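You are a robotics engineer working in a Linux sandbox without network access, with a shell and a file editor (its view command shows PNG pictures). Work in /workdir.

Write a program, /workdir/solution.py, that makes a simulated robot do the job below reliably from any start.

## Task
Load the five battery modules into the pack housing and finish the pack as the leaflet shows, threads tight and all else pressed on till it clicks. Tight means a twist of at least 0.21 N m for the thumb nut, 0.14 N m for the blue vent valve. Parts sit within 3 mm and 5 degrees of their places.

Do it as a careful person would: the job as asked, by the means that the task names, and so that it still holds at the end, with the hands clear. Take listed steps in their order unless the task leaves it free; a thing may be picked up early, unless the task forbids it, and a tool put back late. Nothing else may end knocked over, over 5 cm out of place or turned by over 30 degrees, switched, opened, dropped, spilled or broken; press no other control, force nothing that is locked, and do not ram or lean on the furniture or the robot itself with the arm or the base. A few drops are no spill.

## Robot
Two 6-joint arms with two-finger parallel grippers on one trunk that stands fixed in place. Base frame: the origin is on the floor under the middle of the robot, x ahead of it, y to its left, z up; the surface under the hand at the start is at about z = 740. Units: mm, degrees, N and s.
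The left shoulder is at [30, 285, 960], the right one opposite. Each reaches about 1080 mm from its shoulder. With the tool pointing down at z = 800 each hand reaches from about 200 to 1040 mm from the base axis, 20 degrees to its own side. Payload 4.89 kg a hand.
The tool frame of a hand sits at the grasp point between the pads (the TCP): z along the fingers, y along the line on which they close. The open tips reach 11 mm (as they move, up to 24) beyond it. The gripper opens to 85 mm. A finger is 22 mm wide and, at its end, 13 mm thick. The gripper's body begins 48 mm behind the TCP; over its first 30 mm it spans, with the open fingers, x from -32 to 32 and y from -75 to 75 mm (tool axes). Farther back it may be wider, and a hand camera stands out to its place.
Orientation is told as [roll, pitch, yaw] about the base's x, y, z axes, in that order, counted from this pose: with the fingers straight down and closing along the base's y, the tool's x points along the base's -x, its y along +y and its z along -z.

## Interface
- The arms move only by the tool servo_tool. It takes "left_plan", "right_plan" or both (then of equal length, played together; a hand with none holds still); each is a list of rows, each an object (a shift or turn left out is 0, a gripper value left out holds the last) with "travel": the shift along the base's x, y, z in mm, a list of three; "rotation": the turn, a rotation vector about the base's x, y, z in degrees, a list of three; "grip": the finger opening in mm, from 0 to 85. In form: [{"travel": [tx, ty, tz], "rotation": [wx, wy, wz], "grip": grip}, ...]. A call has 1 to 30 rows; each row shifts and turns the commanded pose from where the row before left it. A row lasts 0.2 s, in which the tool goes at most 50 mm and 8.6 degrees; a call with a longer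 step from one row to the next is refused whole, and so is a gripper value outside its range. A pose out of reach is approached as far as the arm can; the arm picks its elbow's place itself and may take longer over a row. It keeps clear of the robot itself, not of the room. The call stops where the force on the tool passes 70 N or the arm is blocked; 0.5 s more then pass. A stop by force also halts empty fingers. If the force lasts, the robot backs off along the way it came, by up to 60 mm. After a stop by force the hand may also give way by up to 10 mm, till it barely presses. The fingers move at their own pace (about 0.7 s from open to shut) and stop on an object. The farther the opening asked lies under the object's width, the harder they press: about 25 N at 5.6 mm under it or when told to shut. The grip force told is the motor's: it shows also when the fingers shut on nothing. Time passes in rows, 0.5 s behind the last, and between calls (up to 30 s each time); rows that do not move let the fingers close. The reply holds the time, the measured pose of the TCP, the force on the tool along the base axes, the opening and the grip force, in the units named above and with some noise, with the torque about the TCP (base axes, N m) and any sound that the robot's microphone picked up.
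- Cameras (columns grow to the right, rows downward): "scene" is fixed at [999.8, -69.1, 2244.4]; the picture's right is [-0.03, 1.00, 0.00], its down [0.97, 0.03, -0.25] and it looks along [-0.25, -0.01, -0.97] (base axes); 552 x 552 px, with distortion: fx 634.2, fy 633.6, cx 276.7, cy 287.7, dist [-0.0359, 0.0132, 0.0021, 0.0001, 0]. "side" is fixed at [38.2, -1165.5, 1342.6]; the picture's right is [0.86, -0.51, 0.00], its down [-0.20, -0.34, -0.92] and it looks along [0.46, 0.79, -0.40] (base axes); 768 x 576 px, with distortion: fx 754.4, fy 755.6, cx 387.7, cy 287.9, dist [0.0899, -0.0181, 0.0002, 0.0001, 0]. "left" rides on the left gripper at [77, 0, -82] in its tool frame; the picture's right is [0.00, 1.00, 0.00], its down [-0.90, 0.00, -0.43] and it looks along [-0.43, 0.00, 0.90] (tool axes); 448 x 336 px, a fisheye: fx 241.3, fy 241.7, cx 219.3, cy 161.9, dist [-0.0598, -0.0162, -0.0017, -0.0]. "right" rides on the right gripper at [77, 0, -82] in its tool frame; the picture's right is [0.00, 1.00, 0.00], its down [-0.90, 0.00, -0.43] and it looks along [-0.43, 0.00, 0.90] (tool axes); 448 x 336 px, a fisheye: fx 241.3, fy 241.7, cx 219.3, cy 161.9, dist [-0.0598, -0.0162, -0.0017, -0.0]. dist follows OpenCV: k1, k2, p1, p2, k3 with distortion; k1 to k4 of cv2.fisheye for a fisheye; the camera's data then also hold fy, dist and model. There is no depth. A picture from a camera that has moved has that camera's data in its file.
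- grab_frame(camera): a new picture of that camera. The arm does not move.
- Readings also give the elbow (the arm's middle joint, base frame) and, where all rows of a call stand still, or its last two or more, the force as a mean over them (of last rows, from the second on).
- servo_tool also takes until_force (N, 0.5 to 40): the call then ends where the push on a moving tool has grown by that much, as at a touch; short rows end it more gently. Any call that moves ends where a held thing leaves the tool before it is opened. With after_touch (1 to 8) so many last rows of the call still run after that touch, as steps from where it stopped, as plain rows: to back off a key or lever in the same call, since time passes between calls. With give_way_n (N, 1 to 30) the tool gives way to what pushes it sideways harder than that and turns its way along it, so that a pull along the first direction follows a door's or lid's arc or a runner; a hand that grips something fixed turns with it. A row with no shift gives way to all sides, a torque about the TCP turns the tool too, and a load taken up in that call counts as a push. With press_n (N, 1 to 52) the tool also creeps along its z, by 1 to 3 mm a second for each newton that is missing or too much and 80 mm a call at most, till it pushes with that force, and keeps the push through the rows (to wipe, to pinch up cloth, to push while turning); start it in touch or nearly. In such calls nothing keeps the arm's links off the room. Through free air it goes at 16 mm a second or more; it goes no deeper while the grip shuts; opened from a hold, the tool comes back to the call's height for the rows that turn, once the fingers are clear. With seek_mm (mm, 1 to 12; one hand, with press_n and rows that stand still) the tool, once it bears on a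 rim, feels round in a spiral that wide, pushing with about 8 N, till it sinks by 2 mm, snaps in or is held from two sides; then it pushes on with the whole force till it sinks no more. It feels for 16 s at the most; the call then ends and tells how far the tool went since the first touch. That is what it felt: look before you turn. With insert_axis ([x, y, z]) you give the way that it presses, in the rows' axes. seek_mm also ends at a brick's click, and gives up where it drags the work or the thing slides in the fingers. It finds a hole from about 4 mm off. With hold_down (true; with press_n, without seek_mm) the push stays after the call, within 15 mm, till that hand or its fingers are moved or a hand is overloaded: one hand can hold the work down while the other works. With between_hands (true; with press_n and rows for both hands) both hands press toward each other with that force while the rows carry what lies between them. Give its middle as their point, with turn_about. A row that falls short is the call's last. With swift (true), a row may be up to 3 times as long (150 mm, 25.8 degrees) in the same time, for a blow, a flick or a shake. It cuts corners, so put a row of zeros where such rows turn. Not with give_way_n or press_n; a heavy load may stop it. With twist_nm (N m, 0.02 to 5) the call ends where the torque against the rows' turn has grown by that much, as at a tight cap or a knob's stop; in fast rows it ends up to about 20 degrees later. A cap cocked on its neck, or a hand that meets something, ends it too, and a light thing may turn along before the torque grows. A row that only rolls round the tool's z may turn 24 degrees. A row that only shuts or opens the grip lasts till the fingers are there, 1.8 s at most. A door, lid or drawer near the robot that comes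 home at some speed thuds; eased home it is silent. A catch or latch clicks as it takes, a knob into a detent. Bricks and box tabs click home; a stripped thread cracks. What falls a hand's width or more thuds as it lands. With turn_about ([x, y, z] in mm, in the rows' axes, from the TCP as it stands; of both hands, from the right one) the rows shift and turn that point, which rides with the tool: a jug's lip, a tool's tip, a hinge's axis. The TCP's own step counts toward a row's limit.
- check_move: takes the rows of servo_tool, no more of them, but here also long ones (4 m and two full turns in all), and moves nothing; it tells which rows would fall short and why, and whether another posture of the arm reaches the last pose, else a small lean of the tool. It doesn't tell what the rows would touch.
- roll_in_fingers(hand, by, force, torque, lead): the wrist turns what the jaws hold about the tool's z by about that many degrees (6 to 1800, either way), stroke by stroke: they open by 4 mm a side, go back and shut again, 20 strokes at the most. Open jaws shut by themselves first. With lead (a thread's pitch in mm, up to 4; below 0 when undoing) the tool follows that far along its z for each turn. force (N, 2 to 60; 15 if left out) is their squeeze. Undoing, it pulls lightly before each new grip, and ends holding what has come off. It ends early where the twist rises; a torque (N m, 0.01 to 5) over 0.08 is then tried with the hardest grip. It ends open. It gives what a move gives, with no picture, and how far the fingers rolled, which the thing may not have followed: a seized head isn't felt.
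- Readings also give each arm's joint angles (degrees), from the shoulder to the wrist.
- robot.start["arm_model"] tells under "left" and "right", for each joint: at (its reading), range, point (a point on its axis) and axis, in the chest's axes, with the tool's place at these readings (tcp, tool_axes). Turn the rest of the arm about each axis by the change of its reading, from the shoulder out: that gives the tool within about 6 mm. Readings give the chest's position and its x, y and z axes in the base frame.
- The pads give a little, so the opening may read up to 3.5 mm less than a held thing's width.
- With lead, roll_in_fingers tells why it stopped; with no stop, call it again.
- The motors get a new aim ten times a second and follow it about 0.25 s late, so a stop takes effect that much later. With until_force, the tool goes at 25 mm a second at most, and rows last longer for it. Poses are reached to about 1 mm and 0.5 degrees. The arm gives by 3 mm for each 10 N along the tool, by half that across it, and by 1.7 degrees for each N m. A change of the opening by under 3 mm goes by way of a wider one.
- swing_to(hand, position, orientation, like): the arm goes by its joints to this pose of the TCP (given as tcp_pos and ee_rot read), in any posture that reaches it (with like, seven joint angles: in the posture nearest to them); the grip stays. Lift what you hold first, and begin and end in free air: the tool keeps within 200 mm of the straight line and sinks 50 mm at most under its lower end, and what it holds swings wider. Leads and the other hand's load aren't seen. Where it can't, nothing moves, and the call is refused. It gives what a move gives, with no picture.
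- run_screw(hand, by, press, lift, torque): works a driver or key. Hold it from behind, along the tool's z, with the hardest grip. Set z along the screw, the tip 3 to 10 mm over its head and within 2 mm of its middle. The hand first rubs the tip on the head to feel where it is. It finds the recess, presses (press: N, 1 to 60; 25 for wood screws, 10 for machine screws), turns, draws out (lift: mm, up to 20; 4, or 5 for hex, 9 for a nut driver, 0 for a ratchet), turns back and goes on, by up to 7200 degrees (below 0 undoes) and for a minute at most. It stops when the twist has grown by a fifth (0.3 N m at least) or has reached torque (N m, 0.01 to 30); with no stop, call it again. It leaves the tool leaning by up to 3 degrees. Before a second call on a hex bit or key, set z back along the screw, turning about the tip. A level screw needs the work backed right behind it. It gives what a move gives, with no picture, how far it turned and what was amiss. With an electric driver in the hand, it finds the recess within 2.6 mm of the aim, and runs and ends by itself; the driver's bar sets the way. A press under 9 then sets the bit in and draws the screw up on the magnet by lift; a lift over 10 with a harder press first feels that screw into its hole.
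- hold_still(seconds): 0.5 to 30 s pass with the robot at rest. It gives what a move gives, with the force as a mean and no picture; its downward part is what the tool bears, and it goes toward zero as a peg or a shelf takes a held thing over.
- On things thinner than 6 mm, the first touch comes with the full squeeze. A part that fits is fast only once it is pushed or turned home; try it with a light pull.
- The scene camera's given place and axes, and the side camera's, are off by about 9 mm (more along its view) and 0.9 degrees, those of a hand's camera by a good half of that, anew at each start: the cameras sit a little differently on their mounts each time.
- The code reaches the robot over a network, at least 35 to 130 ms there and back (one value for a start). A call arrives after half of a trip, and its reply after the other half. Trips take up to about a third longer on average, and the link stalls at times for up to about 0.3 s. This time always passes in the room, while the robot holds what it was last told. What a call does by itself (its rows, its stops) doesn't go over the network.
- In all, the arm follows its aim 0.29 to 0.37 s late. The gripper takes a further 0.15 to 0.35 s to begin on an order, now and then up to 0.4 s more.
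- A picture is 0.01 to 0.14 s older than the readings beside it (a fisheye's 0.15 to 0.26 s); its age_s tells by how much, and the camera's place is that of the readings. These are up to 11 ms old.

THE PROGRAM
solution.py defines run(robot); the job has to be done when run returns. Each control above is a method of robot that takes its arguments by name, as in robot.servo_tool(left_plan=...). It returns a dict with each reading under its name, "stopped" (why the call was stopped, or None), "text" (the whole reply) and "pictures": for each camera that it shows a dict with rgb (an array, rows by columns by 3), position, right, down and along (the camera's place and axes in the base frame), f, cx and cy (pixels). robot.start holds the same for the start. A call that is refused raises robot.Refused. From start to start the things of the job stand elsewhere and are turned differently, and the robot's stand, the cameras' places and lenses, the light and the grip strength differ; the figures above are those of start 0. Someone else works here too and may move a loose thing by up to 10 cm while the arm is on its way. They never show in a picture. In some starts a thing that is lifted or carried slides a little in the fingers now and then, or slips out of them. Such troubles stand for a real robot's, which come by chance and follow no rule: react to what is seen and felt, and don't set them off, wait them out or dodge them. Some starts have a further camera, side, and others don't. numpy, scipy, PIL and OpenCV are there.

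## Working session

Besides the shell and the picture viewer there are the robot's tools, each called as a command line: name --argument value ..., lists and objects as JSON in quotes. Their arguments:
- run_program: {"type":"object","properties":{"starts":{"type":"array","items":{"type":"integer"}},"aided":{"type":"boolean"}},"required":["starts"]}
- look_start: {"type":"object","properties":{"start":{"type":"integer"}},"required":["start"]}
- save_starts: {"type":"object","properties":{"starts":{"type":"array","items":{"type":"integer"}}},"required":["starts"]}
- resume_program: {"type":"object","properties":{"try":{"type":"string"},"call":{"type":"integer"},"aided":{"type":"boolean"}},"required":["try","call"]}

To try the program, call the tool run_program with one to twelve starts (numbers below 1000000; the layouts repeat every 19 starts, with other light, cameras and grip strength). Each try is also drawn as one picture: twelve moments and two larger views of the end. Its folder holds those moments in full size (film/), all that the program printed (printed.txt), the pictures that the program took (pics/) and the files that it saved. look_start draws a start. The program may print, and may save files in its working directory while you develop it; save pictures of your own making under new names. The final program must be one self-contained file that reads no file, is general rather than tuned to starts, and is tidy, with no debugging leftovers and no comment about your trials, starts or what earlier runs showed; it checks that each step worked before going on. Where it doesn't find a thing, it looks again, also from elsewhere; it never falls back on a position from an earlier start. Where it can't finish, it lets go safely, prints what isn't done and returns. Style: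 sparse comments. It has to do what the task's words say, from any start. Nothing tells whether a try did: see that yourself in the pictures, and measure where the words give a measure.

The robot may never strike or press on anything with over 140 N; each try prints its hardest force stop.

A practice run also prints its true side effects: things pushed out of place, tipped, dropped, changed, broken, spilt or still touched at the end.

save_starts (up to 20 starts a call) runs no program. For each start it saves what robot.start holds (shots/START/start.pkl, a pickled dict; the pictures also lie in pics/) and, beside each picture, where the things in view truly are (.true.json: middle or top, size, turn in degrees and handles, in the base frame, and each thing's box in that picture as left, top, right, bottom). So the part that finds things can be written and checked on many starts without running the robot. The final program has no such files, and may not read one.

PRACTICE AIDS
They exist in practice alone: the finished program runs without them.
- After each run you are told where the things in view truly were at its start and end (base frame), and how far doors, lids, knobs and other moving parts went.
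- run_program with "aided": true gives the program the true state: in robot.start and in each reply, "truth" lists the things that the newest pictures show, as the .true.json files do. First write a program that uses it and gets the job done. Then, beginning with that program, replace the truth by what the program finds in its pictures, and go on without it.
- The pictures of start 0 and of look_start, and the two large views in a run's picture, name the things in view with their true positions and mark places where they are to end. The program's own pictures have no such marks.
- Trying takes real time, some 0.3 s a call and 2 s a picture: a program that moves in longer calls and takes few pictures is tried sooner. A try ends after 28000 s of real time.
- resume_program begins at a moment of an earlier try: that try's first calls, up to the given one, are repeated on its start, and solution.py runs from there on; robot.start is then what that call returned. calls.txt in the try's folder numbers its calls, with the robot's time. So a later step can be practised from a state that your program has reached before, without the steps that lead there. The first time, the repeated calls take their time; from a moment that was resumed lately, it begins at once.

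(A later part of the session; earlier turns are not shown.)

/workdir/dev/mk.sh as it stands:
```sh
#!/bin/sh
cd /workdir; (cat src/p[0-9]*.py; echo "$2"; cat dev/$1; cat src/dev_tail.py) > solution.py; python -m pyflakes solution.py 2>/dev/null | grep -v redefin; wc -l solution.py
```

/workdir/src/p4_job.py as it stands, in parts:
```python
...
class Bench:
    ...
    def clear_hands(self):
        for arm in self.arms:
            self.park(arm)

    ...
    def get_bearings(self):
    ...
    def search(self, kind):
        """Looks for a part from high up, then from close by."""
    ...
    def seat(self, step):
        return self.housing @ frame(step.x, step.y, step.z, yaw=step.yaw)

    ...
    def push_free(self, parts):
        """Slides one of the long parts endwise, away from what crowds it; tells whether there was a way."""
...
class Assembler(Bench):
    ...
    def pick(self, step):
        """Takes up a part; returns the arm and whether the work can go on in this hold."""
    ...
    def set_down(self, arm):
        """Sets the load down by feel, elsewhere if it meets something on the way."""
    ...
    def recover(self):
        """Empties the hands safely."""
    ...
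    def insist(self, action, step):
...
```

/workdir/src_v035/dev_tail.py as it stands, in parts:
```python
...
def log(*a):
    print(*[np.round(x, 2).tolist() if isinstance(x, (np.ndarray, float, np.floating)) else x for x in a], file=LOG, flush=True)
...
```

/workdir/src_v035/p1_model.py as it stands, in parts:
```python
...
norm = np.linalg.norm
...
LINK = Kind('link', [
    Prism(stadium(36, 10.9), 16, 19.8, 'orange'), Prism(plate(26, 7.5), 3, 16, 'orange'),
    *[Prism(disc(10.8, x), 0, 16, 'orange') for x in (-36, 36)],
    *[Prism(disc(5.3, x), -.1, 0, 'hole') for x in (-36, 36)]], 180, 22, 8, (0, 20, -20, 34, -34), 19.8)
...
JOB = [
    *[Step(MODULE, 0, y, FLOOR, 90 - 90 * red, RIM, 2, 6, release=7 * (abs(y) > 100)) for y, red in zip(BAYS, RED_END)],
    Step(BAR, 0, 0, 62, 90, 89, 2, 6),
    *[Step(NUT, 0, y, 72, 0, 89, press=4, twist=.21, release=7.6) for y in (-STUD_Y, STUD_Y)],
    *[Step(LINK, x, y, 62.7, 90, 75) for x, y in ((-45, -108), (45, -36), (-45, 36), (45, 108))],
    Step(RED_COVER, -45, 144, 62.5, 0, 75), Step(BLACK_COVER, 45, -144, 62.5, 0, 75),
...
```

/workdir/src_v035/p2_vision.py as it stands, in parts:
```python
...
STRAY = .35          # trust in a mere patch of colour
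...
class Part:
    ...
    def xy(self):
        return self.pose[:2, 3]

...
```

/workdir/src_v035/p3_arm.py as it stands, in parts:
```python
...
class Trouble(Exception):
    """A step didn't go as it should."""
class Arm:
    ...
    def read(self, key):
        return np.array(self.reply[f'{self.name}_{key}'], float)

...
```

```bash
cd /workdir && cat src/p2_vision.py
```

```text
# ---------------------------------------------------------------- pictures

class View:
    """A picture of a hand's fisheye camera, with the hand's pose and opening."""

    def __init__(self, camera, picture, correction, hand, opening):
        self.camera, self.hand = camera, hand
        self.pose = hand @ CAMERA_MOUNT @ correction
        self.rgb = np.array(picture['rgb'], np.float32) + 3
        self.focus = np.array([picture['f'], picture['fy']])
        self.centre = np.array([picture['cx'], picture['cy']])
        self.dist = picture['dist']
        self.usable = self.find_usable(opening)
        self.rgb *= 110 / self.table_colour()

    @property
    def eye(self):
        return self.pose[:3, 3]

    def project(self, points):
        q = (points - self.eye) @ self.pose[:3, :3]
        r = np.hypot(q[..., 0], q[..., 1])
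        angle = np.minimum(np.arctan2(r, q[..., 2]), 1.45)
        scale = angle * np.polyval([*self.dist[3::-1], 1], angle ** 2) / np.maximum(r, 1e-9)
        return q[..., :2] * scale[..., None] * self.focus + self.centre

    def find_usable(self, opening):
        mask = np.zeros(self.rgb.shape[:2], np.uint8)
        mask[3:-3, 3:-3] = 1
        rows, columns = np.indices(mask.shape)
        mask[np.hypot(columns - self.centre[0], rows - self.centre[1]) > 222] = 0
        for (x0, x1, y0, y1, low), s in product(gripper_boxes(opening)[:4], (-1, 1)):
            solid = Prism(box(x0 - 1, x1 + 1, s * y0, s * (y1 + 2)), low - 1, 70)
            self.blot(mask, self.hand, solid)
        return cv2.erode(mask, np.ones((3, 3), np.uint8))

    def blot(self, mask, pose, prism):
        outline = self.project(apply(pose, prism.points))
        cv2.fillConvexPoly(mask, cv2.convexHull(outline.round().astype(np.int32)), 0)

    def table_colour(self):
        """The table is the large bluish surface; all colours are told relative to it."""
        rgb = cv2.blur(self.rgb, (5, 5))
        rgb = rgb[(self.usable > 0) & (rgb.max(2) > 45)]
        blueness = np.log(rgb[:, 2] / rgb[:, 0])
        return np.median(rgb[abs(blueness - np.percentile(blueness, 88)) < .1], 0)

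    def sample(self, image, pixels, method=cv2.INTER_LINEAR):
        return cv2.remap(image, pixels.astype(np.float32), None, method)

    def measure(self, edges, span):
        """Finds each edge near where it should be: pixel, normal, and whether it was seen."""
        point, along, out, contrast = np.split(edges, 4, 1)
        pixel = self.project(point)
        along = self.project(point + .2 * along) - pixel
        along /= norm(along, axis=1, keepdims=True) + 1e-12
        normal = along[:, ::-1] * [-1, 1]
        normal *= np.sign(((self.project(point + .2 * out) - pixel) * normal).sum(1))[:, None]
        steps = np.arange(-span - 1, span + 1.01, .5)
        line = pixel[:, None] + steps[:, None] * normal[:, None]
        colours = sum(self.sample(self.rgb, line + k * along[:, None], cv2.INTER_CUBIC) for k in (-1, 0, 1)) / 3
        profile = (colours * contrast[:, None]).sum(2)
        fall = profile[:, :-2] - profile[:, 2:]
        a, b, c, steps = fall[:, :-2], fall[:, 1:-1], fall[:, 2:], steps[2:-2]
        peaks = np.where((b >= a) & (b >= c), b, 0)
        best = np.arange(len(point)), np.argmax(peaks * np.exp(-.5 * (steps / span) ** 2), 1)
        offset = steps[best[1]] + .25 * (a[best] - c[best]) / np.minimum(a[best] - 2 * b[best] + c[best], -1e-6)
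        return pixel + normal * offset[:, None], normal, peaks[best] > 4.5

    def sight(self, kind, pose, span):
        """The model's edge points that were found, their pixels and normals, and how many were to be expected."""
        local = kind.edges(apply(inv(pose), self.eye))
        edges = carry_edges(pose, local)
        shown = self.visible(edges[:, :3]) if len(edges) else np.zeros(0, bool)
        if shown.sum() < 10:
            return np.zeros((0, 3)), *np.zeros((2, 0, 2)), .4 * len(local)
        pixels, normals, seen = self.measure(edges[shown], span)
        return local[shown][seen, :3], pixels[seen], normals[seen], max(shown.sum(), .4 * len(local))

    def visible(self, points):
        return self.sample(self.usable, self.project(points)[None], cv2.INTER_NEAREST)[0] > 0

    def colours(self):
        """Masks of the colours, judged against the table's colour nearby."""
        rgb = cv2.GaussianBlur(self.rgb, (0, 0), .6)
        relative = np.log(rgb / 110)
        plain = np.float32(self.usable * (np.ptp(relative, axis=2) < .15) * (abs(relative.mean(2)) < .6))
        table = (cv2.GaussianBlur(rgb * plain[..., None], (0, 0), 16) + .03 * 110) / (
            cv2.GaussianBlur(plain, (0, 0), 16)[..., None] + .03)
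        r, g, b = np.moveaxis(np.log(rgb / table), -1, 0)
        warm, cool, light = r - g - .16, b - g + .13, np.maximum(np.maximum(r, g), b)
        strength, hue = np.hypot(warm, cool), np.degrees(np.arctan2(cool, warm))

        def within(low, high, least=.27):
            return ((hue - low) % 360 < high - low) & (strength > least)

        is_ = {'red': within(-23, 30, .35), 'orange': within(-62, -23), 'yellow': within(-112, -62),
               'green': within(-185, -112, .2), 'blue': (b - g > .13) & (b - r > .13)}
        coloured = is_['red'] | is_['orange'] | is_['yellow'] | is_['green'] | is_['blue']
        is_['white'] = is_['metal'] = ~coloured & (r > .42) & (strength < .27)
        is_['dark'] = is_['grey'] = ~coloured & ~is_['white'] & ((r - b > .125) | (light < -.8))
        is_['table'] = ~coloured & ~is_['white'] & ~is_['dark']
        is_['brass'] = within(-112, -52) | is_['white']
        is_['paper'] = is_['white'] | is_['yellow'] | is_['orange']
        is_['hole'] = cv2.morphologyEx(r.copy(), cv2.MORPH_BLACKHAT, disc_kernel(11)) > .15
        is_['solid'] = ~is_['hole']
        return is_


Fit = namedtuple('Fit', 'pose quality points pixels normals')
ON_TABLE = (30, 30, 0, 0, 0, 20)
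STRAY = .35          # trust in a mere patch of colour


def fit(views, kind, pose, freedom=ON_TABLE, spans=(6, 4, 3, 2, 2), axes=np.eye(4)):
    """Moves the model till its edges lie on the pictures'; freedom is its leeway along and about axes."""
    freedom = np.array(freedom, float)
    free = np.flatnonzero(freedom)
    pivot = frame(*apply(pose, [0, 0, kind.top / 2]))
    pivot[:3, :3] = axes[:3, :3]
    start, shift = inv(pivot) @ pose, np.zeros(6)

    def moved(by):
        return pivot @ frame(*by) @ start

    def misfit(by):
        return np.concatenate([((view.project(apply(moved(by), at)) - pixel) * normal).sum(1)
                               for view, at, pixel, normal in zip(views, points, pixels, normals)])

    for span in spans:
        points, pixels, normals, expected = zip(*(view.sight(kind, moved(shift), span) for view in views))
        error = misfit(shift)
        if len(error) < 5:
            return Fit(moved(shift), 0, np.zeros((0, 3)), *np.zeros((2, 0, 2)))
        slope = np.array([(misfit(shift + 1e-3 * np.eye(6)[k]) - error) / 1e-3 for k in free]).T
        prior, step = 1 / freedom[free] ** 2, np.zeros(len(free))
        for _ in range(12):
            weighted = slope.T / (1 + ((error + slope @ step) / (.2 * span)) ** 2)
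            step = -np.linalg.solve(weighted @ slope + np.diag(prior), weighted @ error + prior * shift[free])
        shift[free] += step
    close = abs(error + slope @ step) < .8
    points, pixels, normals = (np.vstack(rows)[close] for rows in (points, pixels, normals))
    return Fit(moved(shift), close.sum() / sum(expected), points, pixels, normals)


class Plan:
    """A picture's colours laid out on a level plane, in which the models are sought."""
    CELL = 2.0
    CORNER = np.array([250.0, -800.0])
    SHAPE = (600, 800)

    def __init__(self, view, table=TABLE):
        self.view, self.table, self.level = view, table, table + 15
        grid = np.moveaxis(np.indices(self.SHAPE), 0, -1) * self.CELL + self.CORNER
        points = np.dstack([grid, np.full(self.SHAPE, self.level)])
        pixels = view.project(points)
        near = norm(grid - view.eye[:2], axis=2) < min(420, 1.6 * (view.eye[2] - self.level))
        self.open = view.sample(view.usable, pixels, cv2.INTER_NEAREST) * near.astype(np.float32)
        self.maps = {name: view.sample(np.float32(mask), pixels) for name, mask in view.colours().items()}
        self.tabletop = self.find_tabletop()

    def find_tabletop(self):
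        _, labels, stats, _ = cv2.connectedComponentsWithStats(
            cv2.erode(np.uint8(self.maps['table'] * self.open > .5), disc_kernel(2)))
        wide = 1 + np.flatnonzero(stats[1:, 4] > .25 * stats[1:, 4].max(initial=0))
        hull = np.zeros(self.SHAPE, np.uint8)
        if len(wide):
            cv2.fillConvexPoly(hull, cv2.convexHull(cv2.findNonZero(np.uint8(np.isin(labels, wide)))), 1)
        return hull

    def cells(self, points):
        eye = self.view.eye
        scale = (eye[2] - self.level) / np.maximum(eye[2] - points[:, 2:], 30)
        return (eye[:2] + (points[:, :2] - eye[:2]) * scale - self.CORNER) / self.CELL

    def draw(self, image, corner, pose, prism, value):
        outline = self.cells(apply(pose, prism.points))[:, ::-1] - corner[::-1]
        cv2.fillConvexPoly(image, cv2.convexHull((outline * 16).round().astype(np.int32)), value, shift=4)

    def shadow(self, part):
        mask = np.zeros(self.SHAPE, np.uint8)
        for prism in part.kind.prisms:
            self.draw(mask, np.zeros(2), part.pose @ part.kind.lie, prism, 1)
        return mask

    def cover(self, part):
        """Takes what this part explains out of the search."""
        self.open *= 1 - cv2.dilate(self.shadow(part), np.ones((5, 5), np.uint8))

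    def shares(self, part):
        """How much of the part's place is open to view, and how much of it shows bare table."""
        place = self.shadow(part) > 0
        if not place.any():
            return 0, 0
        return self.open[place].mean(), (self.open * self.maps['table'])[place].mean()

    def match(self, kind, pose, reach):
        """The best score of the model within reach (mm) of this pose, and its pose there."""
        cells = self.cells(apply(pose, kind.points))
        corner = np.floor(cells.min(0)).astype(int) - 5
        size = np.ceil(cells.max(0)).astype(int) + 6 - corner
        slack = int(reach / self.CELL)
        low, high = corner - slack, corner + size + slack
        if size.max() > 500 or (high <= 0).any() or (low >= self.SHAPE).any():
            return -1, pose
        model = pose @ kind.lie
        eye = apply(inv(model), self.view.eye)
        order = range(len(kind.prisms))
        if kind is not HOUSING:
            order = sorted(order, key=lambda i: (kind.prisms[i].z1 * np.sign(eye[2] - kind.upright.top / 2),
                                                 -norm(kind.prisms[i].outline.mean(0) - eye[:2])))
        picture = np.zeros(size, np.uint8)
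        names = [None, *sorted({prism.colour for prism in kind.prisms if prism.colour})]
        for i in order:
            self.draw(picture, corner, model, kind.prisms[i], 1 + names.index(kind.prisms[i].colour))
        body = (picture > 0).astype(np.uint8)
        ring = cv2.dilate(body, disc_kernel(4)) - cv2.dilate(body, disc_kernel(2))

        def window(image):
            inside = image[max(low[0], 0):high[0], max(low[1], 0):high[1]]
            before = np.maximum(-low, 0)
            return np.pad(inside, np.c_[before, high - low - before - inside.shape])

        open_ = window(self.open)

        def share(name, region, least):
            region = np.float32(region)
            return cv2.matchTemplate(window(self.maps[name]) * open_, region, cv2.TM_CCORR) / np.maximum(
                cv2.matchTemplate(open_, region, cv2.TM_CCORR), least * region.sum() + 1e-3)

        score = weights = 0
        for k, name in enumerate(names):
            region = picture == k + 1
            if name and region.any():
                score = score + share(name, region, .7) * region.sum() ** .5
                weights += region.sum() ** .5
        score = score / max(weights, 1) * (.25 + .75 * share('table', ring, .35))
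        best = np.unravel_index(np.argmax(score), score.shape)
        shift = (np.array(best) - slack) * self.CELL
        height = apply(pose, [0, 0, kind.top / 2])[2]
        shift *= (self.view.eye[2] - height) / (self.view.eye[2] - self.level)
        return score[best], frame(*shift) @ pose

    def blobs(self, name, least):
        """Middle and extent (mm) of the patches of a colour."""
        mask = np.uint8(self.maps[name] * self.open * self.tabletop > .5)
        mask = cv2.morphologyEx(mask, cv2.MORPH_OPEN, disc_kernel(1))
        _, _, stats, middles = cv2.connectedComponentsWithStats(mask)
        return [(middle[::-1] * self.CELL + self.CORNER, max(stat[2:4]) * self.CELL)
                for stat, middle in zip(stats[1:], middles[1:]) if stat[4] * self.CELL ** 2 > least]

    def strays(self, kind, known):
        """A part of this kind for each patch of its colour that nothing known explains."""
        open_ = self.open.copy()
        for part in known:
            self.cover(part)
        blobs = self.blobs(kind.prisms[0].colour, 2000 if kind is BAR else 150)
        self.open = open_
        return [Part(kind, frame(*middle, self.table), STRAY) for middle, _ in blobs]

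    def search(self, kind, poses, reach):
        score, pose = max((self.match(kind, pose, reach) for pose in poses), key=first)
        return self.match(kind, pose, 8) if score > 0 else (score, pose)

    def offers(self, kind):
        """Poses of this kind that would explain one of the patches of its colour."""
        key = kind.prisms[0]
        base = frame(*-apply(kind.lie, key.points).mean(0)[:2], self.table + (BAR_REST if kind is BAR else 0))
        turns = np.arange(0, kind.period or 1, 3 if kind is BAR else 12)
        for middle, extent in self.blobs(key.colour, .3 * cv2.contourArea(np.float32(key.outline))):
            poses = [frame(*middle, yaw=yaw) @ base for yaw in turns]
            score, pose = self.search(kind, poses, min(extent / 2, 60) + 6)
            if score > .6:
                spans = (5, 3, 2, 2) if self.view.eye[2] < self.table + 350 else (3, 2, 2)
                result = fit([self.view], kind, pose, (4, 4, 0, 0, 0, 6 * bool(kind.period)), spans)
                if result.quality > .4:
                    yield Part(kind, result.pose, score * result.quality), score

    def find_parts(self, kinds):
        """The parts that stand on the table; large ones explain a patch before small ones."""
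        def rank(offer):
            # Seen at a slant, a nut's face can pass for a cap, but a cap not for a nut.
            return -offer[0].trust * (1.5 if offer[0].kind is NUT else 1)

        found = []
        for group in ([kind for kind in kinds if kind.length > 60], [kind for kind in kinds if kind.length <= 60]):
            for _ in range(3):
                count = len(found)
                offers = [offer for kind in group for offer in self.offers(kind)]
                for part, score in sorted(offers, key=rank):
                    if self.match(part.kind, part.pose, 2)[0] > max(.58, score - .15):
                        found.append(part)
                        self.cover(part)
                if len(found) == count:
                    break
        return found


def find_housing(view, table):
    """How well the housing fits the picture, and its pose."""
    plan = Plan(view, table)
    _, pose = plan.search(HOUSING, [frame(600, 0, table, yaw=yaw) for yaw in range(-40, 41, 4)], 330)
    _, pose = plan.search(HOUSING, [pose @ frame(yaw=yaw) for yaw in (-2, -1, 0, 1, 2)], 20)
    return fit([view], HOUSING, pose, (8, 8, 8, 1, 1, 2)).quality, pose


def find_leaflet(view, table):
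    """The same for the leaflet, which has paper inside its rim and table around its foot."""
    colours, options = view.colours(), []
    inside = Prism(box(10, 292, -201, 201), 0, 0).points[::8]
    outside = Prism(box(-14, 316, -225, 225), 0, 0).points[::5]
    places = np.mgrid[700:1150:10, -350:350:10, 0:1].reshape(3, -1).T
    for yaw in range(-36, 37, 3):
        pose = frame(z=table, pitch=-LEAFLET_SLOPE, yaw=yaw)
        paper, around = (view.sample(colours[name] * view.usable, view.project(places[:, None] + apply(pose, points)))
                         for name, points in (('paper', inside), ('table', outside[outside[:, 0] < 120])))
        score = paper.mean(1) * around.mean(1)
        options.append((score.max(), frame(*places[score.argmax()]) @ pose))
    found = fit([view], LEAFLET, max(options, key=first)[1], spans=(8, 6, 4, 3, 2))
    return found.quality, found.pose


def identify(views, part, others, table):
    """The part in the rest and pose that fit several views best, or None."""
    kind, found = part.kind.upright, []
    plans = [Plan(view, table) for view in views]
    for plan, other in product(plans, others):
        plan.cover(other)
    for rest in (kind, *kind.tipped):
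        turns = range(-15, 15, 3) if kind is BAR else (-10, 0, 10) if rest.period else (0,)
        freedom = (4, 4, 8, 0, 2, 4) if kind is BAR else (4, 4, 0, 0, 0, 10 * bool(rest.period))
        for yaw in range(0, rest.period or 1, 30):
            poses = [frame(*part.xy, table + BAR_REST / 2 * (kind is BAR), yaw=yaw + turn) for turn in turns]
            score, pose = max((plan.search(rest, poses, min(kind.length / 2, 60) + 15) for plan in plans), key=first)
            if score > .3:
                result = fit(views, rest, pose, freedom, (8, 6, 4, 3, 2, 2), pose)
                found.append((result.quality, Part(rest, result.pose, .3 + .7 * result.quality)))
    quality, part = max(found, key=first, default=(0, None))
    return part if quality > .35 else None


def find_lumps(views, kind, middle, half_x, half_y, known):
    """Places in a box about middle that show the kind's colour from all sides, the largest first."""
    colour = 'yellow' if kind is NUT else kind.prisms[0].colour
    alike = {'yellow': ('yellow', 'brass'), 'dark': ('dark', 'grey')}.get(colour, (colour,))
    grid = apply(middle, np.moveaxis(np.mgrid[-half_x:half_x:3, -half_y:half_y:3, -45:45:3], 0, -1))
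    shown = hits = 0
    for view in views:
        open_ = view.usable.copy()
        for part in known:
            for prism in part.kind.prisms:
                if prism.colour in alike:
                    view.blot(open_, part.pose @ part.kind.lie, prism)
        open_ = cv2.erode(open_, disc_kernel(2))
        pixels = view.project(grid.reshape(len(grid), -1, 3))
        shown = shown + view.sample(open_, pixels, cv2.INTER_NEAREST)
        hits = hits + view.sample(open_ * view.colours()[colour], pixels, cv2.INTER_NEAREST)
    labels, count = ndimage.label((hits > .7 * np.maximum(shown, 3)).reshape(grid.shape[:3]))
    lumps = sorted((grid[labels == label] for label in range(1, count + 1)), key=len, reverse=True)
    log('LUMPS', [(len(lump), lump.mean(0).round().tolist()) for lump in lumps[:4]])
    return [lump.mean(0) for lump in lumps if len(lump) > 120]


def identify_lump(views, kind, middle):
    """The part, lying any way, that has its main colour there; or None."""
    found = []
    for rest in (kind, *kind.tipped):
        base = frame(*-apply(rest.lie, kind.prisms[0].points).mean(0))
        for yaw in range(0, rest.period or 1, 15):
            result = fit(views, rest, frame(*middle, yaw=yaw) @ base, (5, 5, 8, 12, 12, 10), (12, 8, 6, 4, 3, 2, 2))
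            found.append((result.quality, Part(rest, result.pose)))
    quality, part = max(found, key=first)
    log('LODGED', kind.name, middle, quality, part.kind.roll, numbers(part.pose))
    return part if quality > .35 else None


def calibrate(views, housing):
    """The housing's pose and the corrections of the cameras' mounts that fit all views best."""
    cameras = sorted({view.camera for view in views})
    start = numbers(housing)
    leeway = np.r_[50, 50, 1.5, 5, [6, 6, 6, .6, .6, .6] * len(cameras)]

    def unpack(x):
        corrections = {camera: frame(*x[4 + 6 * k:10 + 6 * k]) for k, camera in enumerate(cameras)}
        for view in views:
            view.pose = view.hand @ CAMERA_MOUNT @ corrections[view.camera]
        return frame(*start[:3] + x[:3], yaw=start[5] + x[3]), corrections

    def misfit(x):
        pose, _ = unpack(x)
        errors = np.concatenate([((view.project(apply(pose, found.points)) - found.pixels) * found.normals).sum(1)
                                 for view, found in zip(views, fits) if found.quality > .3])
        return np.r_[errors / (1 + (errors / .6) ** 2) ** .25, x / leeway]

    guesses = [Plan(view).search(HOUSING, [housing @ frame(yaw=yaw) for yaw in (-2, 0, 2)], 50)[1] for view in views]
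    fits = [fit([view], HOUSING, guess, (8, 8, 8, 1, 1, 2)) for view, guess in zip(views, guesses)]
    x = np.zeros(len(leeway))
    for spans in ((6, 4, 2), (3, 2), (2,), (2,)):
        x = least_squares(misfit, x, x_scale=leeway, max_nfev=25).x
        housing, corrections = unpack(x)
        slack = np.array([1, 1, 1, .2, .2, .2]) * (2 if len(spans) > 1 else .05)
        fits = [fit([view], HOUSING, housing, slack, spans) for view in views]
    return housing, corrections, [found.quality for found in fits]


def disc_kernel(radius):
    return cv2.getStructuringElement(cv2.MORPH_ELLIPSE, (2 * radius + 1,) * 2)


@dataclass(eq=False)
class Part:
    kind: Kind
    pose: np.ndarray
    trust: float = 1

    @property
    def xy(self):
        return self.pose[:2, 3]

    @property
    def points(self):
        return apply(self.pose, self.kind.points)

    def doubt(self):
        self.kind, self.trust = self.kind.upright, STRAY
```

```bash
cd /workdir && cat > dev/x7.py <<'EOF'


class Test(Assembler):
    force = False
    def truth(self):
        o = self.robot.r.grab_frame(camera='scene'); self.robot.calls += 1
        return [(t['name'], np.array(t['centre']), t['yaw'], t['tilt']) for t in o.get('truth') or []]
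    def best_grasp(self, step, only=None):
        if self.force:
            self.force = False
            self.search(step.kind)
            parts = [part for part in self.loose if part.kind.upright is step.kind and part.trust > .3]
            self.clear_hands(); before = self.truth()
            done = self.push_free(parts)
            self.clear_hands(); after = self.truth()
            print('PUSH', step.kind.name, done, [p.xy.round().tolist() for p in parts if p.trust == STRAY])
            for name, c, yaw, t in after:
                d, b = min(((norm(c - b[1]), b) for b in before if b[0] == name), key=first, default=(0, None))
                if d > 1.5: print('   moved', name, b[1], b[2], '->', c, yaw, t)
            if done:
                raise Trouble('pushed')
        return super().best_grasp(step, only)
    def lift(self, step):
        arm, _ = self.pick(step); self.set_down(arm)
def run(robot):
    t = Test(robot); t.get_bearings()
    for k, step in enumerate(JOB[:2]):
        t.force = True
        t.insist(t.install, step); t.fixed.append(Part(step.kind, t.seat(step))); t.todo.remove(step)
    step = next(s for s in JOB if s.kind is LINK)
    t.todo.sort(key=lambda s: s is not step)
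    t.force = True
    t.insist(t.lift, step)
    t.recover(); t.clear_hands()
EOF
sh dev/mk.sh x7.py ""
```

```text
1756 solution.py
```

run_program --starts '[100,104,115,110,113,118]' --aided true

```text
start 100: the program ran to its end; ended at 576 s after 305 calls; force stops 0; side effects: none; picture: runs/036_start100/film.png
truly, at the start (base frame, mm): small battery module middle [524.0, 403.0, 766.0], turned -4.0 degrees; small battery module middle [628.0, 391.0, 766.0], turned -4.0 degrees; small battery module middle [718.0, 394.0, 766.0], turned -162.0 degrees; small battery module middle [543.0, -273.0, 766.0], turned 6.0 degrees; small battery module middle [620.0, -268.0, 766.0], turned 1.0 degrees; black clamp bar middle [765.0, 54.0, 757.0], turned -91.0 degrees; thumb nut middle [818.0, 323.0, 749.0], turned -150.0 degrees; thumb nut middle [828.0, 251.0, 749.0], turned 39.0 degrees; orange busbar link middle [852.0, -372.0, 750.0], turned -17.0 degrees; orange busbar link middle [759.0, -385.0, 750.0], turned -114.0 degrees; orange busbar link middle [820.0, -269.0, 750.0], turned -63.0 degrees; orange busbar link middle [844.0, 11.0, 750.0], turned -65.0 degrees; red pole cover middle [823.0, 123.0, 751.0], turned -91.0 degrees; black pole cover middle [745.0, -260.0, 751.0], turned 124.0 degrees; yellow coolant cap middle [487.0, 246.0, 751.0], turned 11.0 degrees; yellow coolant cap middle [767.0, 494.0, 751.0], turned -163.0 degrees
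truly, at the end (base frame, mm): small battery module middle [562.0, 409.0, 766.0], turned -4.0 degrees; small battery module middle [628.0, 391.0, 766.0], turned -4.0 degrees; small battery module middle [718.0, 394.0, 766.0], turned -162.0 degrees; small battery module middle [585.0, -74.0, 789.0], turned -90.0 degrees; small battery module middle [586.0, -2.0, 789.0], turned 90.0 degrees; black clamp bar middle [765.0, 54.0, 757.0], turned -91.0 degrees; thumb nut middle [818.0, 323.0, 749.0], turned -150.0 degrees; thumb nut middle [828.0, 251.0, 749.0], turned 39.0 degrees; orange busbar link middle [852.0, -372.0, 750.0], turned -17.0 degrees; orange busbar link middle [759.0, -385.0, 750.0], turned -114.0 degrees; orange busbar link middle [810.0, -200.0, 750.0], turned -96.0 degrees; orange busbar link middle [844.0, 11.0, 750.0], turned -65.0 degrees; red pole cover middle [823.0, 123.0, 751.0], turned -91.0 degrees; black pole cover middle [745.0, -260.0, 751.0], turned 124.0 degrees; yellow coolant cap middle [487.0, 246.0, 751.0], turned 11.0 degrees; yellow coolant cap middle [767.0, 494.0, 751.0], turned -163.0 degrees
PUSH module True [[523.0, 366.0]]
   moved small battery module [524. 403. 766.] -4.0 -> [523. 375. 767.] -3.0 0
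Trying again: pushed.
PUSH module True [[619.0, -217.0]]
   moved small battery module [ 620. -268.  766.] 1.0 -> [ 618. -226.  767.] 2.0 0
Trying again: pushed.
PUSH link True [[789.0, -207.0]]
   moved orange busbar link [ 820. -269.  750.] -63.0 -> [ 793. -216.  750.] -66.0 0
Trying again: pushed.
real 669 cpu 111

start 104: the program ran to its end; ended at 604 s after 310 calls; force stops 0; side effects: none; picture: runs/036_start104/film.png
truly, at the start (base frame, mm): small battery module middle [485.0, 264.0, 766.0], turned -152.0 degrees; small battery module middle [576.0, 300.0, 766.0], turned 0.0 degrees; small battery module middle [659.0, 330.0, 766.0], turned -165.0 degrees; small battery module middle [474.0, -371.0, 766.0], turned 1.0 degrees; small battery module middle [548.0, -366.0, 766.0], turned -1.0 degrees; black clamp bar middle [712.0, -20.0, 757.0], turned -89.0 degrees; thumb nut middle [752.0, 269.0, 749.0], turned 167.0 degrees; thumb nut middle [779.0, -38.0, 749.0], turned 155.0 degrees; orange busbar link middle [433.0, -203.0, 750.0], turned 101.0 degrees; orange busbar link middle [604.0, -492.0, 750.0], turned 21.0 degrees; orange busbar link middle [796.0, -306.0, 750.0], turned 86.0 degrees; orange busbar link middle [632.0, -338.0, 750.0], turned -51.0 degrees; red pole cover middle [677.0, 449.0, 751.0], turned 68.0 degrees; black pole cover middle [783.0, -182.0, 751.0], turned 168.0 degrees; yellow coolant cap middle [800.0, 202.0, 751.0], turned -50.0 degrees; yellow coolant cap middle [775.0, 19.0, 751.0], turned 61.0 degrees
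truly, at the end (base frame, mm): small battery module middle [535.0, -174.0, 789.0], turned -90.0 degrees; small battery module middle [574.0, 268.0, 767.0], turned -2.0 degrees; small battery module middle [535.0, -102.0, 789.0], turned 90.0 degrees; small battery module middle [474.0, -371.0, 766.0], turned 1.0 degrees; small battery module middle [548.0, -366.0, 766.0], turned -1.0 degrees; black clamp bar middle [712.0, -20.0, 757.0], turned -89.0 degrees; thumb nut middle [752.0, 269.0, 749.0], turned 167.0 degrees; thumb nut middle [779.0, -38.0, 749.0], turned 155.0 degrees; orange busbar link middle [433.0, -203.0, 750.0], turned 101.0 degrees; orange busbar link middle [531.0, -499.0, 750.0], turned 23.0 degrees; orange busbar link middle [796.0, -306.0, 750.0], turned 86.0 degrees; orange busbar link middle [632.0, -338.0, 750.0], turned -51.0 degrees; red pole cover middle [677.0, 449.0, 751.0], turned 68.0 degrees; black pole cover middle [783.0, -182.0, 751.0], turned 168.0 degrees; yellow coolant cap middle [800.0, 202.0, 751.0], turned -50.0 degrees; yellow coolant cap middle [775.0, 19.0, 751.0], turned 61.0 degrees
PUSH module True [[576.0, 259.0]]
   moved small battery module [576. 300. 766.] 0.0 -> [574. 268. 767.] -2.0 0
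Trying again: pushed.
PUSH module True [[681.0, 254.0]]
   moved small battery module [659. 330. 766.] -165.0 -> [679. 263. 767.] -164.0 0
Trying again: pushed.
PUSH link True [[520.0, -523.0]]
   moved orange busbar link [ 604. -492.  750.] 21.0 -> [ 528. -521.  750.] 22.0 0
Trying again: pushed.
real 699 cpu 110

start 115: the program ran to its end; ended at 586 s after 311 calls; force stops 0; side effects: none; picture: runs/036_start115/film.png
truly, at the start (base frame, mm): small battery module middle [526.0, 408.0, 766.0], turned -8.0 degrees; small battery module middle [724.0, 404.0, 766.0], turned 8.0 degrees; small battery module middle [629.0, 379.0, 766.0], turned -3.0 degrees; small battery module middle [482.0, -289.0, 766.0], turned -20.0 degrees; small battery module middle [597.0, -278.0, 766.0], turned 8.0 degrees; black clamp bar middle [714.0, 80.0, 757.0], turned -88.0 degrees; thumb nut middle [776.0, 199.0, 749.0], turned 65.0 degrees; thumb nut middle [773.0, 144.0, 749.0], turned -174.0 degrees; orange busbar link middle [712.0, -202.0, 750.0], turned -175.0 degrees; orange busbar link middle [722.0, -290.0, 750.0], turned -114.0 degrees; orange busbar link middle [898.0, -252.0, 750.0], turned -3.0 degrees; orange busbar link middle [866.0, -170.0, 750.0], turned -10.0 degrees; red pole cover middle [777.0, 87.0, 751.0], turned -148.0 degrees; black pole cover middle [787.0, -36.0, 751.0], turned -112.0 degrees; yellow coolant cap middle [892.0, 346.0, 751.0], turned -78.0 degrees; yellow coolant cap middle [825.0, 400.0, 751.0], turned 177.0 degrees
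truly, at the end (base frame, mm): small battery module middle [535.0, -74.0, 789.0], turned -90.0 degrees; small battery module middle [535.0, -2.0, 789.0], turned 90.0 degrees; small battery module middle [629.0, 379.0, 766.0], turned -3.0 degrees; small battery module middle [482.0, -289.0, 766.0], turned -20.0 degrees; small battery module middle [597.0, -278.0, 766.0], turned 8.0 degrees; black clamp bar middle [714.0, 80.0, 757.0], turned -88.0 degrees; thumb nut middle [776.0, 199.0, 749.0], turned 65.0 degrees; thumb nut middle [773.0, 144.0, 749.0], turned -174.0 degrees; orange busbar link middle [712.0, -202.0, 750.0], turned -175.0 degrees; orange busbar link middle [710.0, -280.0, 750.0], turned -144.0 degrees; orange busbar link middle [977.0, -255.0, 750.0], turned 2.0 degrees; orange busbar link middle [866.0, -170.0, 750.0], turned -10.0 degrees; red pole cover middle [777.0, 87.0, 751.0], turned -148.0 degrees; black pole cover middle [787.0, -36.0, 751.0], turned -112.0 degrees; yellow coolant cap middle [892.0, 346.0, 751.0], turned -78.0 degrees; yellow coolant cap middle [825.0, 400.0, 751.0], turned 177.0 degrees
PUSH module True [[537.0, 494.0]]
   moved small battery module [526. 408. 766.] -8.0 -> [533. 486. 767.] -6.0 0
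Trying again: pushed.
PUSH module True [[711.0, 493.0]]
   moved small battery module [724. 404. 766.] 8.0 -> [712. 484. 767.] 8.0 0
Trying again: pushed.
PUSH link True [[986.0, -256.0]]
   moved orange busbar link [ 898. -252.  750.] -3.0 -> [ 977. -255.  750.] 2.0 0
Trying again: pushed.
real 675 cpu 102

start 110: the program ran to its end; ended at 677 s after 355 calls; force stops 0; side effects: none; picture: runs/036_start110/film.png
truly, at the start (base frame, mm): small battery module middle [574.0, 349.0, 766.0], turned 11.0 degrees; small battery module middle [663.0, 307.0, 766.0], turned 3.0 degrees; small battery module middle [761.0, 338.0, 766.0], turned 9.0 degrees; small battery module middle [683.0, -521.0, 766.0], turned -14.0 degrees; small battery module middle [649.0, -327.0, 766.0], turned -93.0 degrees; black clamp bar middle [810.0, -30.0, 757.0], turned -90.0 degrees; thumb nut middle [940.0, -39.0, 749.0], turned -106.0 degrees; thumb nut middle [977.0, -261.0, 749.0], turned 176.0 degrees; orange busbar link middle [744.0, -374.0, 750.0], turned -85.0 degrees; orange busbar link middle [929.0, -321.0, 750.0], turned 169.0 degrees; orange busbar link middle [816.0, -273.0, 750.0], turned 179.0 degrees; orange busbar link middle [978.0, -419.0, 750.0], turned -31.0 degrees; red pole cover middle [911.0, -165.0, 751.0], turned -124.0 degrees; black pole cover middle [881.0, -119.0, 751.0], turned 1.0 degrees; yellow coolant cap middle [996.0, 321.0, 751.0], turned 101.0 degrees; yellow coolant cap middle [767.0, 238.0, 751.0], turned -80.0 degrees
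truly, at the end (base frame, mm): small battery module middle [635.0, -173.0, 789.0], turned -90.0 degrees; small battery module middle [635.0, -102.0, 789.0], turned 90.0 degrees; small battery module middle [761.0, 338.0, 766.0], turned 9.0 degrees; small battery module middle [694.0, -481.0, 767.0], turned -15.0 degrees; small battery module middle [649.0, -327.0, 766.0], turned -93.0 degrees; black clamp bar middle [810.0, -30.0, 757.0], turned -90.0 degrees; thumb nut middle [940.0, -39.0, 749.0], turned -106.0 degrees; thumb nut middle [977.0, -261.0, 749.0], turned 176.0 degrees; orange busbar link middle [770.0, -339.0, 750.0], turned -54.0 degrees; orange busbar link middle [1007.0, -336.0, 750.0], turned 173.0 degrees; orange busbar link middle [816.0, -273.0, 750.0], turned 179.0 degrees; orange busbar link middle [978.0, -419.0, 750.0], turned -31.0 degrees; red pole cover middle [911.0, -165.0, 751.0], turned -124.0 degrees; black pole cover middle [881.0, -119.0, 751.0], turned 1.0 degrees; yellow coolant cap middle [996.0, 321.0, 751.0], turned 101.0 degrees; yellow coolant cap middle [767.0, 238.0, 751.0], turned -80.0 degrees
PUSH module True [[696.0, -472.0]]
   moved small battery module [ 683. -521.  766.] -14.0 -> [ 694. -481.  767.] -15.0 0
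Trying again: pushed.
PUSH module True [[664.0, 259.0]]
   moved small battery module [663. 307. 766.] 3.0 -> [667. 268. 767.] 4.0 0
Trying again: pushed.
PUSH link True [[1016.0, -339.0]]
   moved orange busbar link [ 929. -321.  750.] 169.0 -> [1007. -336.  750.] 173.0 0
Trying again: pushed.
real 765 cpu 144

start 113: the program ran to its end; ended at 536 s after 286 calls; force stops 0; side effects: none; picture: runs/036_start113/film.png
truly, at the start (base frame, mm): small battery module middle [509.0, 399.0, 766.0], turned 13.0 degrees; small battery module middle [621.0, 540.0, 766.0], turned 177.0 degrees; small battery module middle [715.0, 419.0, 766.0], turned 7.0 degrees; small battery module middle [571.0, -242.0, 766.0], turned 167.0 degrees; small battery module middle [576.0, -430.0, 766.0], turned -91.0 degrees; black clamp bar middle [779.0, 60.0, 757.0], turned -89.0 degrees; thumb nut middle [855.0, 152.0, 749.0], turned 37.0 degrees; thumb nut middle [921.0, -268.0, 749.0], turned 171.0 degrees; orange busbar link middle [838.0, -433.0, 750.0], turned -140.0 degrees; orange busbar link middle [754.0, -204.0, 750.0], turned -161.0 degrees; orange busbar link middle [659.0, -227.0, 750.0], turned 74.0 degrees; orange busbar link middle [873.0, -173.0, 750.0], turned 85.0 degrees; red pole cover middle [837.0, 257.0, 751.0], turned 18.0 degrees; black pole cover middle [868.0, 92.0, 751.0], turned 30.0 degrees; yellow coolant cap middle [850.0, -60.0, 751.0], turned 163.0 degrees; yellow coolant cap middle [595.0, 348.0, 751.0], turned -86.0 degrees
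truly, at the end (base frame, mm): small battery module middle [509.0, 399.0, 766.0], turned 13.0 degrees; small battery module middle [621.0, 540.0, 766.0], turned 177.0 degrees; small battery module middle [585.0, -2.0, 789.0], turned 90.0 degrees; small battery module middle [571.0, -242.0, 766.0], turned 167.0 degrees; small battery module middle [585.0, -74.0, 789.0], turned -90.0 degrees; black clamp bar middle [779.0, 60.0, 757.0], turned -89.0 degrees; thumb nut middle [855.0, 152.0, 749.0], turned 37.0 degrees; thumb nut middle [921.0, -268.0, 749.0], turned 171.0 degrees; orange busbar link middle [791.0, -280.0, 750.0], turned -43.0 degrees; orange busbar link middle [754.0, -204.0, 750.0], turned -161.0 degrees; orange busbar link middle [659.0, -227.0, 750.0], turned 74.0 degrees; orange busbar link middle [873.0, -173.0, 750.0], turned 85.0 degrees; red pole cover middle [837.0, 257.0, 751.0], turned 18.0 degrees; black pole cover middle [868.0, 92.0, 751.0], turned 30.0 degrees; yellow coolant cap middle [850.0, -60.0, 751.0], turned 163.0 degrees; yellow coolant cap middle [595.0, 348.0, 751.0], turned -86.0 degrees
PUSH module True [[664.0, -433.0]]
   moved small battery module [ 576. -430.  766.] -91.0 -> [ 655. -432.  767.] -91.0 0
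Trying again: pushed.
PUSH module True [[721.0, 367.0]]
   moved small battery module [715. 419. 766.] 7.0 -> [721. 376. 767.] 8.0 0
Trying again: pushed.
PUSH link True [[907.0, -375.0]]
   moved orange busbar link [ 838. -433.  750.] -140.0 -> [ 898. -380.  750.] -133.0 0
Trying again: pushed.
real 630 cpu 85

start 118: the program ran to its end; ended at 524 s after 292 calls; force stops 0; side effects: none; picture: runs/036_start118/film.png
truly, at the start (base frame, mm): small battery module middle [523.0, 350.0, 766.0], turned 168.0 degrees; small battery module middle [624.0, 396.0, 766.0], turned -17.0 degrees; small battery module middle [743.0, 361.0, 766.0], turned 90.0 degrees; small battery module middle [569.0, -296.0, 766.0], turned 41.0 degrees; small battery module middle [635.0, -480.0, 766.0], turned 120.0 degrees; black clamp bar middle [758.0, 23.0, 757.0], turned -89.0 degrees; thumb nut middle [841.0, 226.0, 749.0], turned -148.0 degrees; thumb nut middle [872.0, 79.0, 749.0], turned 61.0 degrees; orange busbar link middle [828.0, -410.0, 750.0], turned -175.0 degrees; orange busbar link middle [694.0, -338.0, 750.0], turned 138.0 degrees; orange busbar link middle [808.0, -276.0, 750.0], turned 163.0 degrees; orange busbar link middle [839.0, -179.0, 750.0], turned -7.0 degrees; red pole cover middle [940.0, 211.0, 751.0], turned 142.0 degrees; black pole cover middle [855.0, -331.0, 751.0], turned 86.0 degrees; yellow coolant cap middle [756.0, 299.0, 751.0], turned -138.0 degrees; yellow coolant cap middle [856.0, 140.0, 751.0], turned 112.0 degrees
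truly, at the end (base frame, mm): small battery module middle [586.0, -52.0, 789.0], turned 90.0 degrees; small battery module middle [586.0, -123.0, 789.0], turned -90.0 degrees; small battery module middle [743.0, 361.0, 766.0], turned 90.0 degrees; small battery module middle [568.0, -297.0, 767.0], turned 40.0 degrees; small battery module middle [635.0, -480.0, 766.0], turned 120.0 degrees; black clamp bar middle [758.0, 23.0, 757.0], turned -89.0 degrees; thumb nut middle [841.0, 226.0, 749.0], turned -148.0 degrees; thumb nut middle [872.0, 79.0, 749.0], turned 61.0 degrees; orange busbar link middle [828.0, -410.0, 750.0], turned -175.0 degrees; orange busbar link middle [710.0, -340.0, 750.0], turned 135.0 degrees; orange busbar link middle [808.0, -276.0, 750.0], turned 163.0 degrees; orange busbar link middle [839.0, -179.0, 750.0], turned -7.0 degrees; red pole cover middle [940.0, 211.0, 751.0], turned 142.0 degrees; black pole cover middle [855.0, -331.0, 751.0], turned 86.0 degrees; yellow coolant cap middle [756.0, 299.0, 751.0], turned -138.0 degrees; yellow coolant cap middle [856.0, 140.0, 751.0], turned 112.0 degrees
PUSH module True [[650.0, 479.0]]
   moved small battery module [624. 396. 766.] -17.0 -> [646. 471. 767.] -16.0 0
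Trying again: pushed.
PUSH module True [[542.0, 437.0]]
   moved small battery module [523. 350. 766.] 168.0 -> [538. 428. 767.] 168.0 0
Trying again: pushed.
PUSH link True [[739.0, -376.0]]
   moved small battery module [ 569. -296.  766.] 41.0 -> [ 568. -297.  767.] 40.0 0
   moved orange busbar link [ 694. -338.  750.] 138.0 -> [ 731. -371.  750.] 135.0 0
Trying again: pushed.
real 595 cpu 91
```

```bash
cd /workdir && cat dev/drops.py | head -40; ls runs | sed 's/_start.*//' | uniq -c | tr '\n' ' '; echo; grep -n -A14 "BEST link" runs/036_start118/log.txt | head -5; awk '/TROUBLE pushed/{c++} c==2' runs/036_start118/log.txt | tail -22 | cut -c1-220
```

```text
from rec import *
import re
ims=[]
for d in sorted(sum([glob.glob(f'/workdir/runs/{int(r):03d}_*') for r in sys.argv[1:]],[])):
    L=open(d+'/log.txt').read().split('\n')
    for i,l in enumerate(L):
        if l.startswith('DROP'):
            g=max(k for k in range(i) if L[k].startswith('GRIP')); t0=[float(x.split()[1]) for x in L[:g] if x.startswith('   #') and 'view' not in x][-1]
            k=next(k for k in range(g,i) if L[k].startswith('   #') and 'view' not in L[k] and ('left the tool' in L[k] or k==i-1))
            n=int(next(x for x in L[i:] if ' view ' in x).split()[2]); v=load(d,n)
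            print(d[-11:],l[:75],'dt',round(float(L[k].split()[1])-t0,1),'calls',k-g,'view',n,[x[x.index('heard'):][:12] for x in L[k:i+3] if 'heard' in x])
            ims.append(show(v))
save(ims,3)
      1 002       1 003       1 004       1 005       1 006       1 007       1 008       1 009       1 010       1 011       2 012       4 013      12 014       2 015       1 016       6 017      12 018       1 019       1 020       2 021       2 022       3 023      11 024      12 025       6 029      12 030      12 031      12 032      12 033      12 034      12 035       6 036 
297:BEST link 11.91
298-   #278 498.4 r 14 731.1 -371.0 864.3 R 0.0 0.2 -45.1 F -0.7 0.0 0.4 M -0.03 0.0 0.01 g 84.6 0.2 
299-   #279 499.9 r 1 731.2 -371.3 864.2 R 0.0 0.2 -45.0 F 0.3 0.5 0.5 M 0.02 -0.02 0.0 g 30.6 0.0 
300-   #280 504.5 r 20 731.6 -371.4 772.3 R 0.0 0.2 -45.0 F -0.3 0.2 0.4 M 0.01 0.03 0.0 g 30.6 0.1 
301-   #281 506.1 r 1 731.6 -371.4 772.4 R 0.0 0.2 -45.0 F 0.0 0.1 -0.2 M -0.04 -0.01 -0.01 g 21.7 40.9 
   #220 393.2 l 3 585.3 -51.2 825.3 R -0.1 -0.2 0.0 F -0.2 0.9 -4.2 M 0.05 -0.01 -0.03 g 51.9 40.7 
   #221 395.8 l 10 585.6 -51.5 816.6 R -0.1 -0.2 0.0 F 0.0 -0.6 -4.8 M -0.01 0.03 -0.01 g 51.9 41.2 
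PROBE module [0.0, 0.0] [0.37, 0.23, -5.2, -0.1, 0.0, -0.07] [0.03, -0.65, -0.05, -0.02, 0.03, -0.01]
   #222 398.0 l 8 585.6 -51.8 805.6 R -0.1 -0.3 0.0 F 0.3 -0.1 -3.7 M 0.02 -0.13 0.04 g 51.9 41.0 stopped in row 8 (left hand): the force on the tool changed by as much as was asked; the commanded pose now li
LOWER module -0.2
   #223 398.8 l 1 585.6 -51.8 805.6 R -0.1 -0.3 0.0 F -0.2 0.7 -3.3 M 0.04 -0.12 0.0 g 51.9 40.7 
   #224 400.0 l 1 585.6 -51.8 805.7 R -0.1 -0.3 0.0 F -0.5 0.4 -0.2 M -0.04 0.04 0.0 g 58.1 0.1 
   #225 402.1 l 3 585.7 -52.6 848.2 R -0.1 -0.3 0.0 F 0.9 0.4 0.0 M 0.0 0.02 0.03 g 58.1 0.0 
   #226 403.7 l 1 585.7 -52.6 848.2 R -0.1 -0.3 0.0 F 0.3 -0.2 0.6 M -0.02 -0.02 0.0 g 0.0 33.2 
   #227 404.7 l 2 585.3 -52.1 835.2 R -0.1 -0.3 0.0 F 0.0 -0.2 -0.4 M 0.0 -0.01 -0.01 g 0.0 33.0 
   #228 406.7 l 9 585.7 -52.6 825.9 R -0.1 -0.2 0.0 F -0.2 -0.4 1.5 M -0.02 0.0 0.01 g 0.0 32.6 stopped in row 7 (left hand): the force on the tool changed by as much as was asked; the commanded pose now li
PRESS module 0.12 1.5
   #229 407.8 l 2 586.4 -51.8 847.9 R -0.1 -0.3 0.0 F 0.4 0.5 1.2 M -0.02 0.01 0.01 g 0.0 32.9 
   #230 408.6 l 1 586.7 -52.0 864.9 R -0.1 -0.3 0.0 F 0.3 -0.6 0.1 M -0.02 0.01 -0.04 g 0.0 33.0 
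   #231 412.4 l 16 290.2 537.5 1060.4 R -0.3 -0.4 0.0 F 0.0 0.7 0.5 M 0.02 0.01 -0.04 g 0.0 33.3 
   #233 415.7 r 11 645.4 -294.6 864.9 R -0.5 -0.1 -41.7 F -0.2 0.1 -0.5 M 0.01 0.02 -0.01 g 85.3 0.0 
   #234 417.3 r 1 645.1 -294.8 865.1 R -0.4 -0.2 -41.7 F -0.5 0.5 0.9 M -0.02 -0.01 -0.01 g 0.0 32.6 
   #235 421.9 r 20 645.6 -292.5 770.0 R -0.5 -0.2 -41.7 F 0.7 -0.1 0.3 M -0.01 0.04 -0.03 g 0.0 33.3 
   #236 425.2 r 13 689.1 -331.4 769.0 R -0.4 -0.1 -41.7 F 0.3 -0.5 0.4 M -0.03 0.0 -0.03 g 0.0 32.9 
   #237 426.6 r 4 644.9 -293.0 771.1 R -0.4 -0.2 -41.7 F -0.1 0.0 -0.6 M 0.03 -0.02 0.03 g 0.0 33.2 
   #238 427.9 r 3 643.6 -293.3 866.1 R -0.4 -0.2 -41.7 F 0.2 -0.7 -0.4 M 0.03 0.01 0.02 g 0.0 33.1 
   #239 430.9 r 11 291.4 -539.0 1060.3 R 0.4 -0.2 -0.2 F 0.1 -0.5 -0.1 M 0.04 -0.01 -0.02 g 0.0 33.0 
```

```bash
cd /workdir && cat > dev/drops2.py <<'EOF'
import glob,re,numpy as np
for d in sorted(glob.glob('runs/03[01245]_start*'))+sorted(glob.glob('runs/02[4-9]_start*')):
    L=open(d+'/log.txt').read().split('\n')
    cal=[l for l in L if l.startswith('CAL')]
    if not cal: continue
    h=eval(re.search(r'\[.*?\]',cal[-1]).group(0))
    for i,l in enumerate(L):
        if l.startswith('DROP'):
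            m=re.search(r'\[.*?\]',l)
            if not m: continue
            p=eval(m.group(0))
            g=max(j for j in range(i) if L[j].startswith('GRIP'))
            calls=[x for x in L[g:i] if x.startswith('   #') and 'view' not in x]
            t=[float(x.split()[1]) for x in calls]
            gc=[x for x in L[:g] if x.startswith('   #') and 'view' not in x][-1].split()
            dx,dy=p[0]-h[0],p[1]-h[1]
            print(d[5:],l[5:m.start()],'dt %.1f'%(t[-1]-float(gc[1])),'n',len(calls),'from grip %.0f'%np.hypot(p[0]-float(gc[4]),p[1]-float(gc[5])),'z %.0f'%p[2],'ONPACK %.0f %.0f'%(dx,dy) if -85<dx<135 and abs(dy)<225 else '')
EOF
python dev/drops2.py
```

```text
030_start50 module  dt 3.7 n 3 from grip 0 z 841 
030_start50 thumb nut  dt 5.1 n 3 from grip 182 z 841 ONPACK 86 137
030_start51 red pole cover  dt 5.1 n 3 from grip 61 z 840 
030_start55 red pole cover  dt 4.0 n 3 from grip 14 z 839 
030_start56 vent valve  dt 5.2 n 3 from grip 194 z 840 
031_start64 module  dt 3.5 n 2 from grip 0 z 838 
031_start64 thumb nut  dt 3.5 n 2 from grip 1 z 841 
031_start64 thumb nut  dt 154.3 n 90 from grip 237 z 840 ONPACK 0 196
032_start71 link  dt 5.6 n 3 from grip 327 z 839 ONPACK -1 -177
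032_start81 module  dt 14.0 n 9 from grip 483 z 911 ONPACK 2 -145
032_start83 module  dt 4.1 n 3 from grip 1 z 840 
032_start83 module  dt 3.8 n 3 from grip 2 z 841 
032_start83 thumb nut  dt 3.6 n 2 from grip 2 z 841 
032_start88 link  dt 3.7 n 3 from grip 20 z 839 
032_start88 link  dt 3.7 n 3 from grip 1 z 840 
032_start89 clamp bar  dt 3.7 n 3 from grip 18 z 840 
032_start89 vent valve  dt 4.8 n 3 from grip 244 z 839 ONPACK 108 -61
034_start104 module  dt 4.3 n 3 from grip 3 z 840 
034_start104 module  dt 4.0 n 3 from grip 0 z 840 
034_start105 link  dt 3.6 n 2 from grip 1 z 840 
034_start106 controller  dt 3.7 n 3 from grip 2 z 843 
034_start96 thumb nut  dt 3.9 n 3 from grip 0 z 841 
034_start96 link  dt 5.0 n 3 from grip 182 z 841 
034_start96 link  dt 4.5 n 2 from grip 37 z 841 
034_start96 coolant cap  dt 5.6 n 3 from grip 356 z 840 
034_start98 link  dt 4.0 n 3 from grip 2 z 841 
034_start98 link  dt 4.4 n 2 from grip 38 z 840 
034_start98 controller  dt 3.4 n 2 from grip 1 z 840 
035_start110 module  dt 6.5 n 3 from grip 384 z 840 ONPACK 0 -1
035_start110 module  dt 3.4 n 2 from grip 1 z 840 
035_start112 module  dt 3.7 n 2 from grip 0 z 841 
035_start112 thumb nut  dt 3.5 n 2 from grip 1 z 842 
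035_start114 thumb nut  dt 3.3 n 2 from grip 1 z 841 
035_start114 service plug  dt 5.0 n 4 from grip 126 z 841 ONPACK 99 35
```

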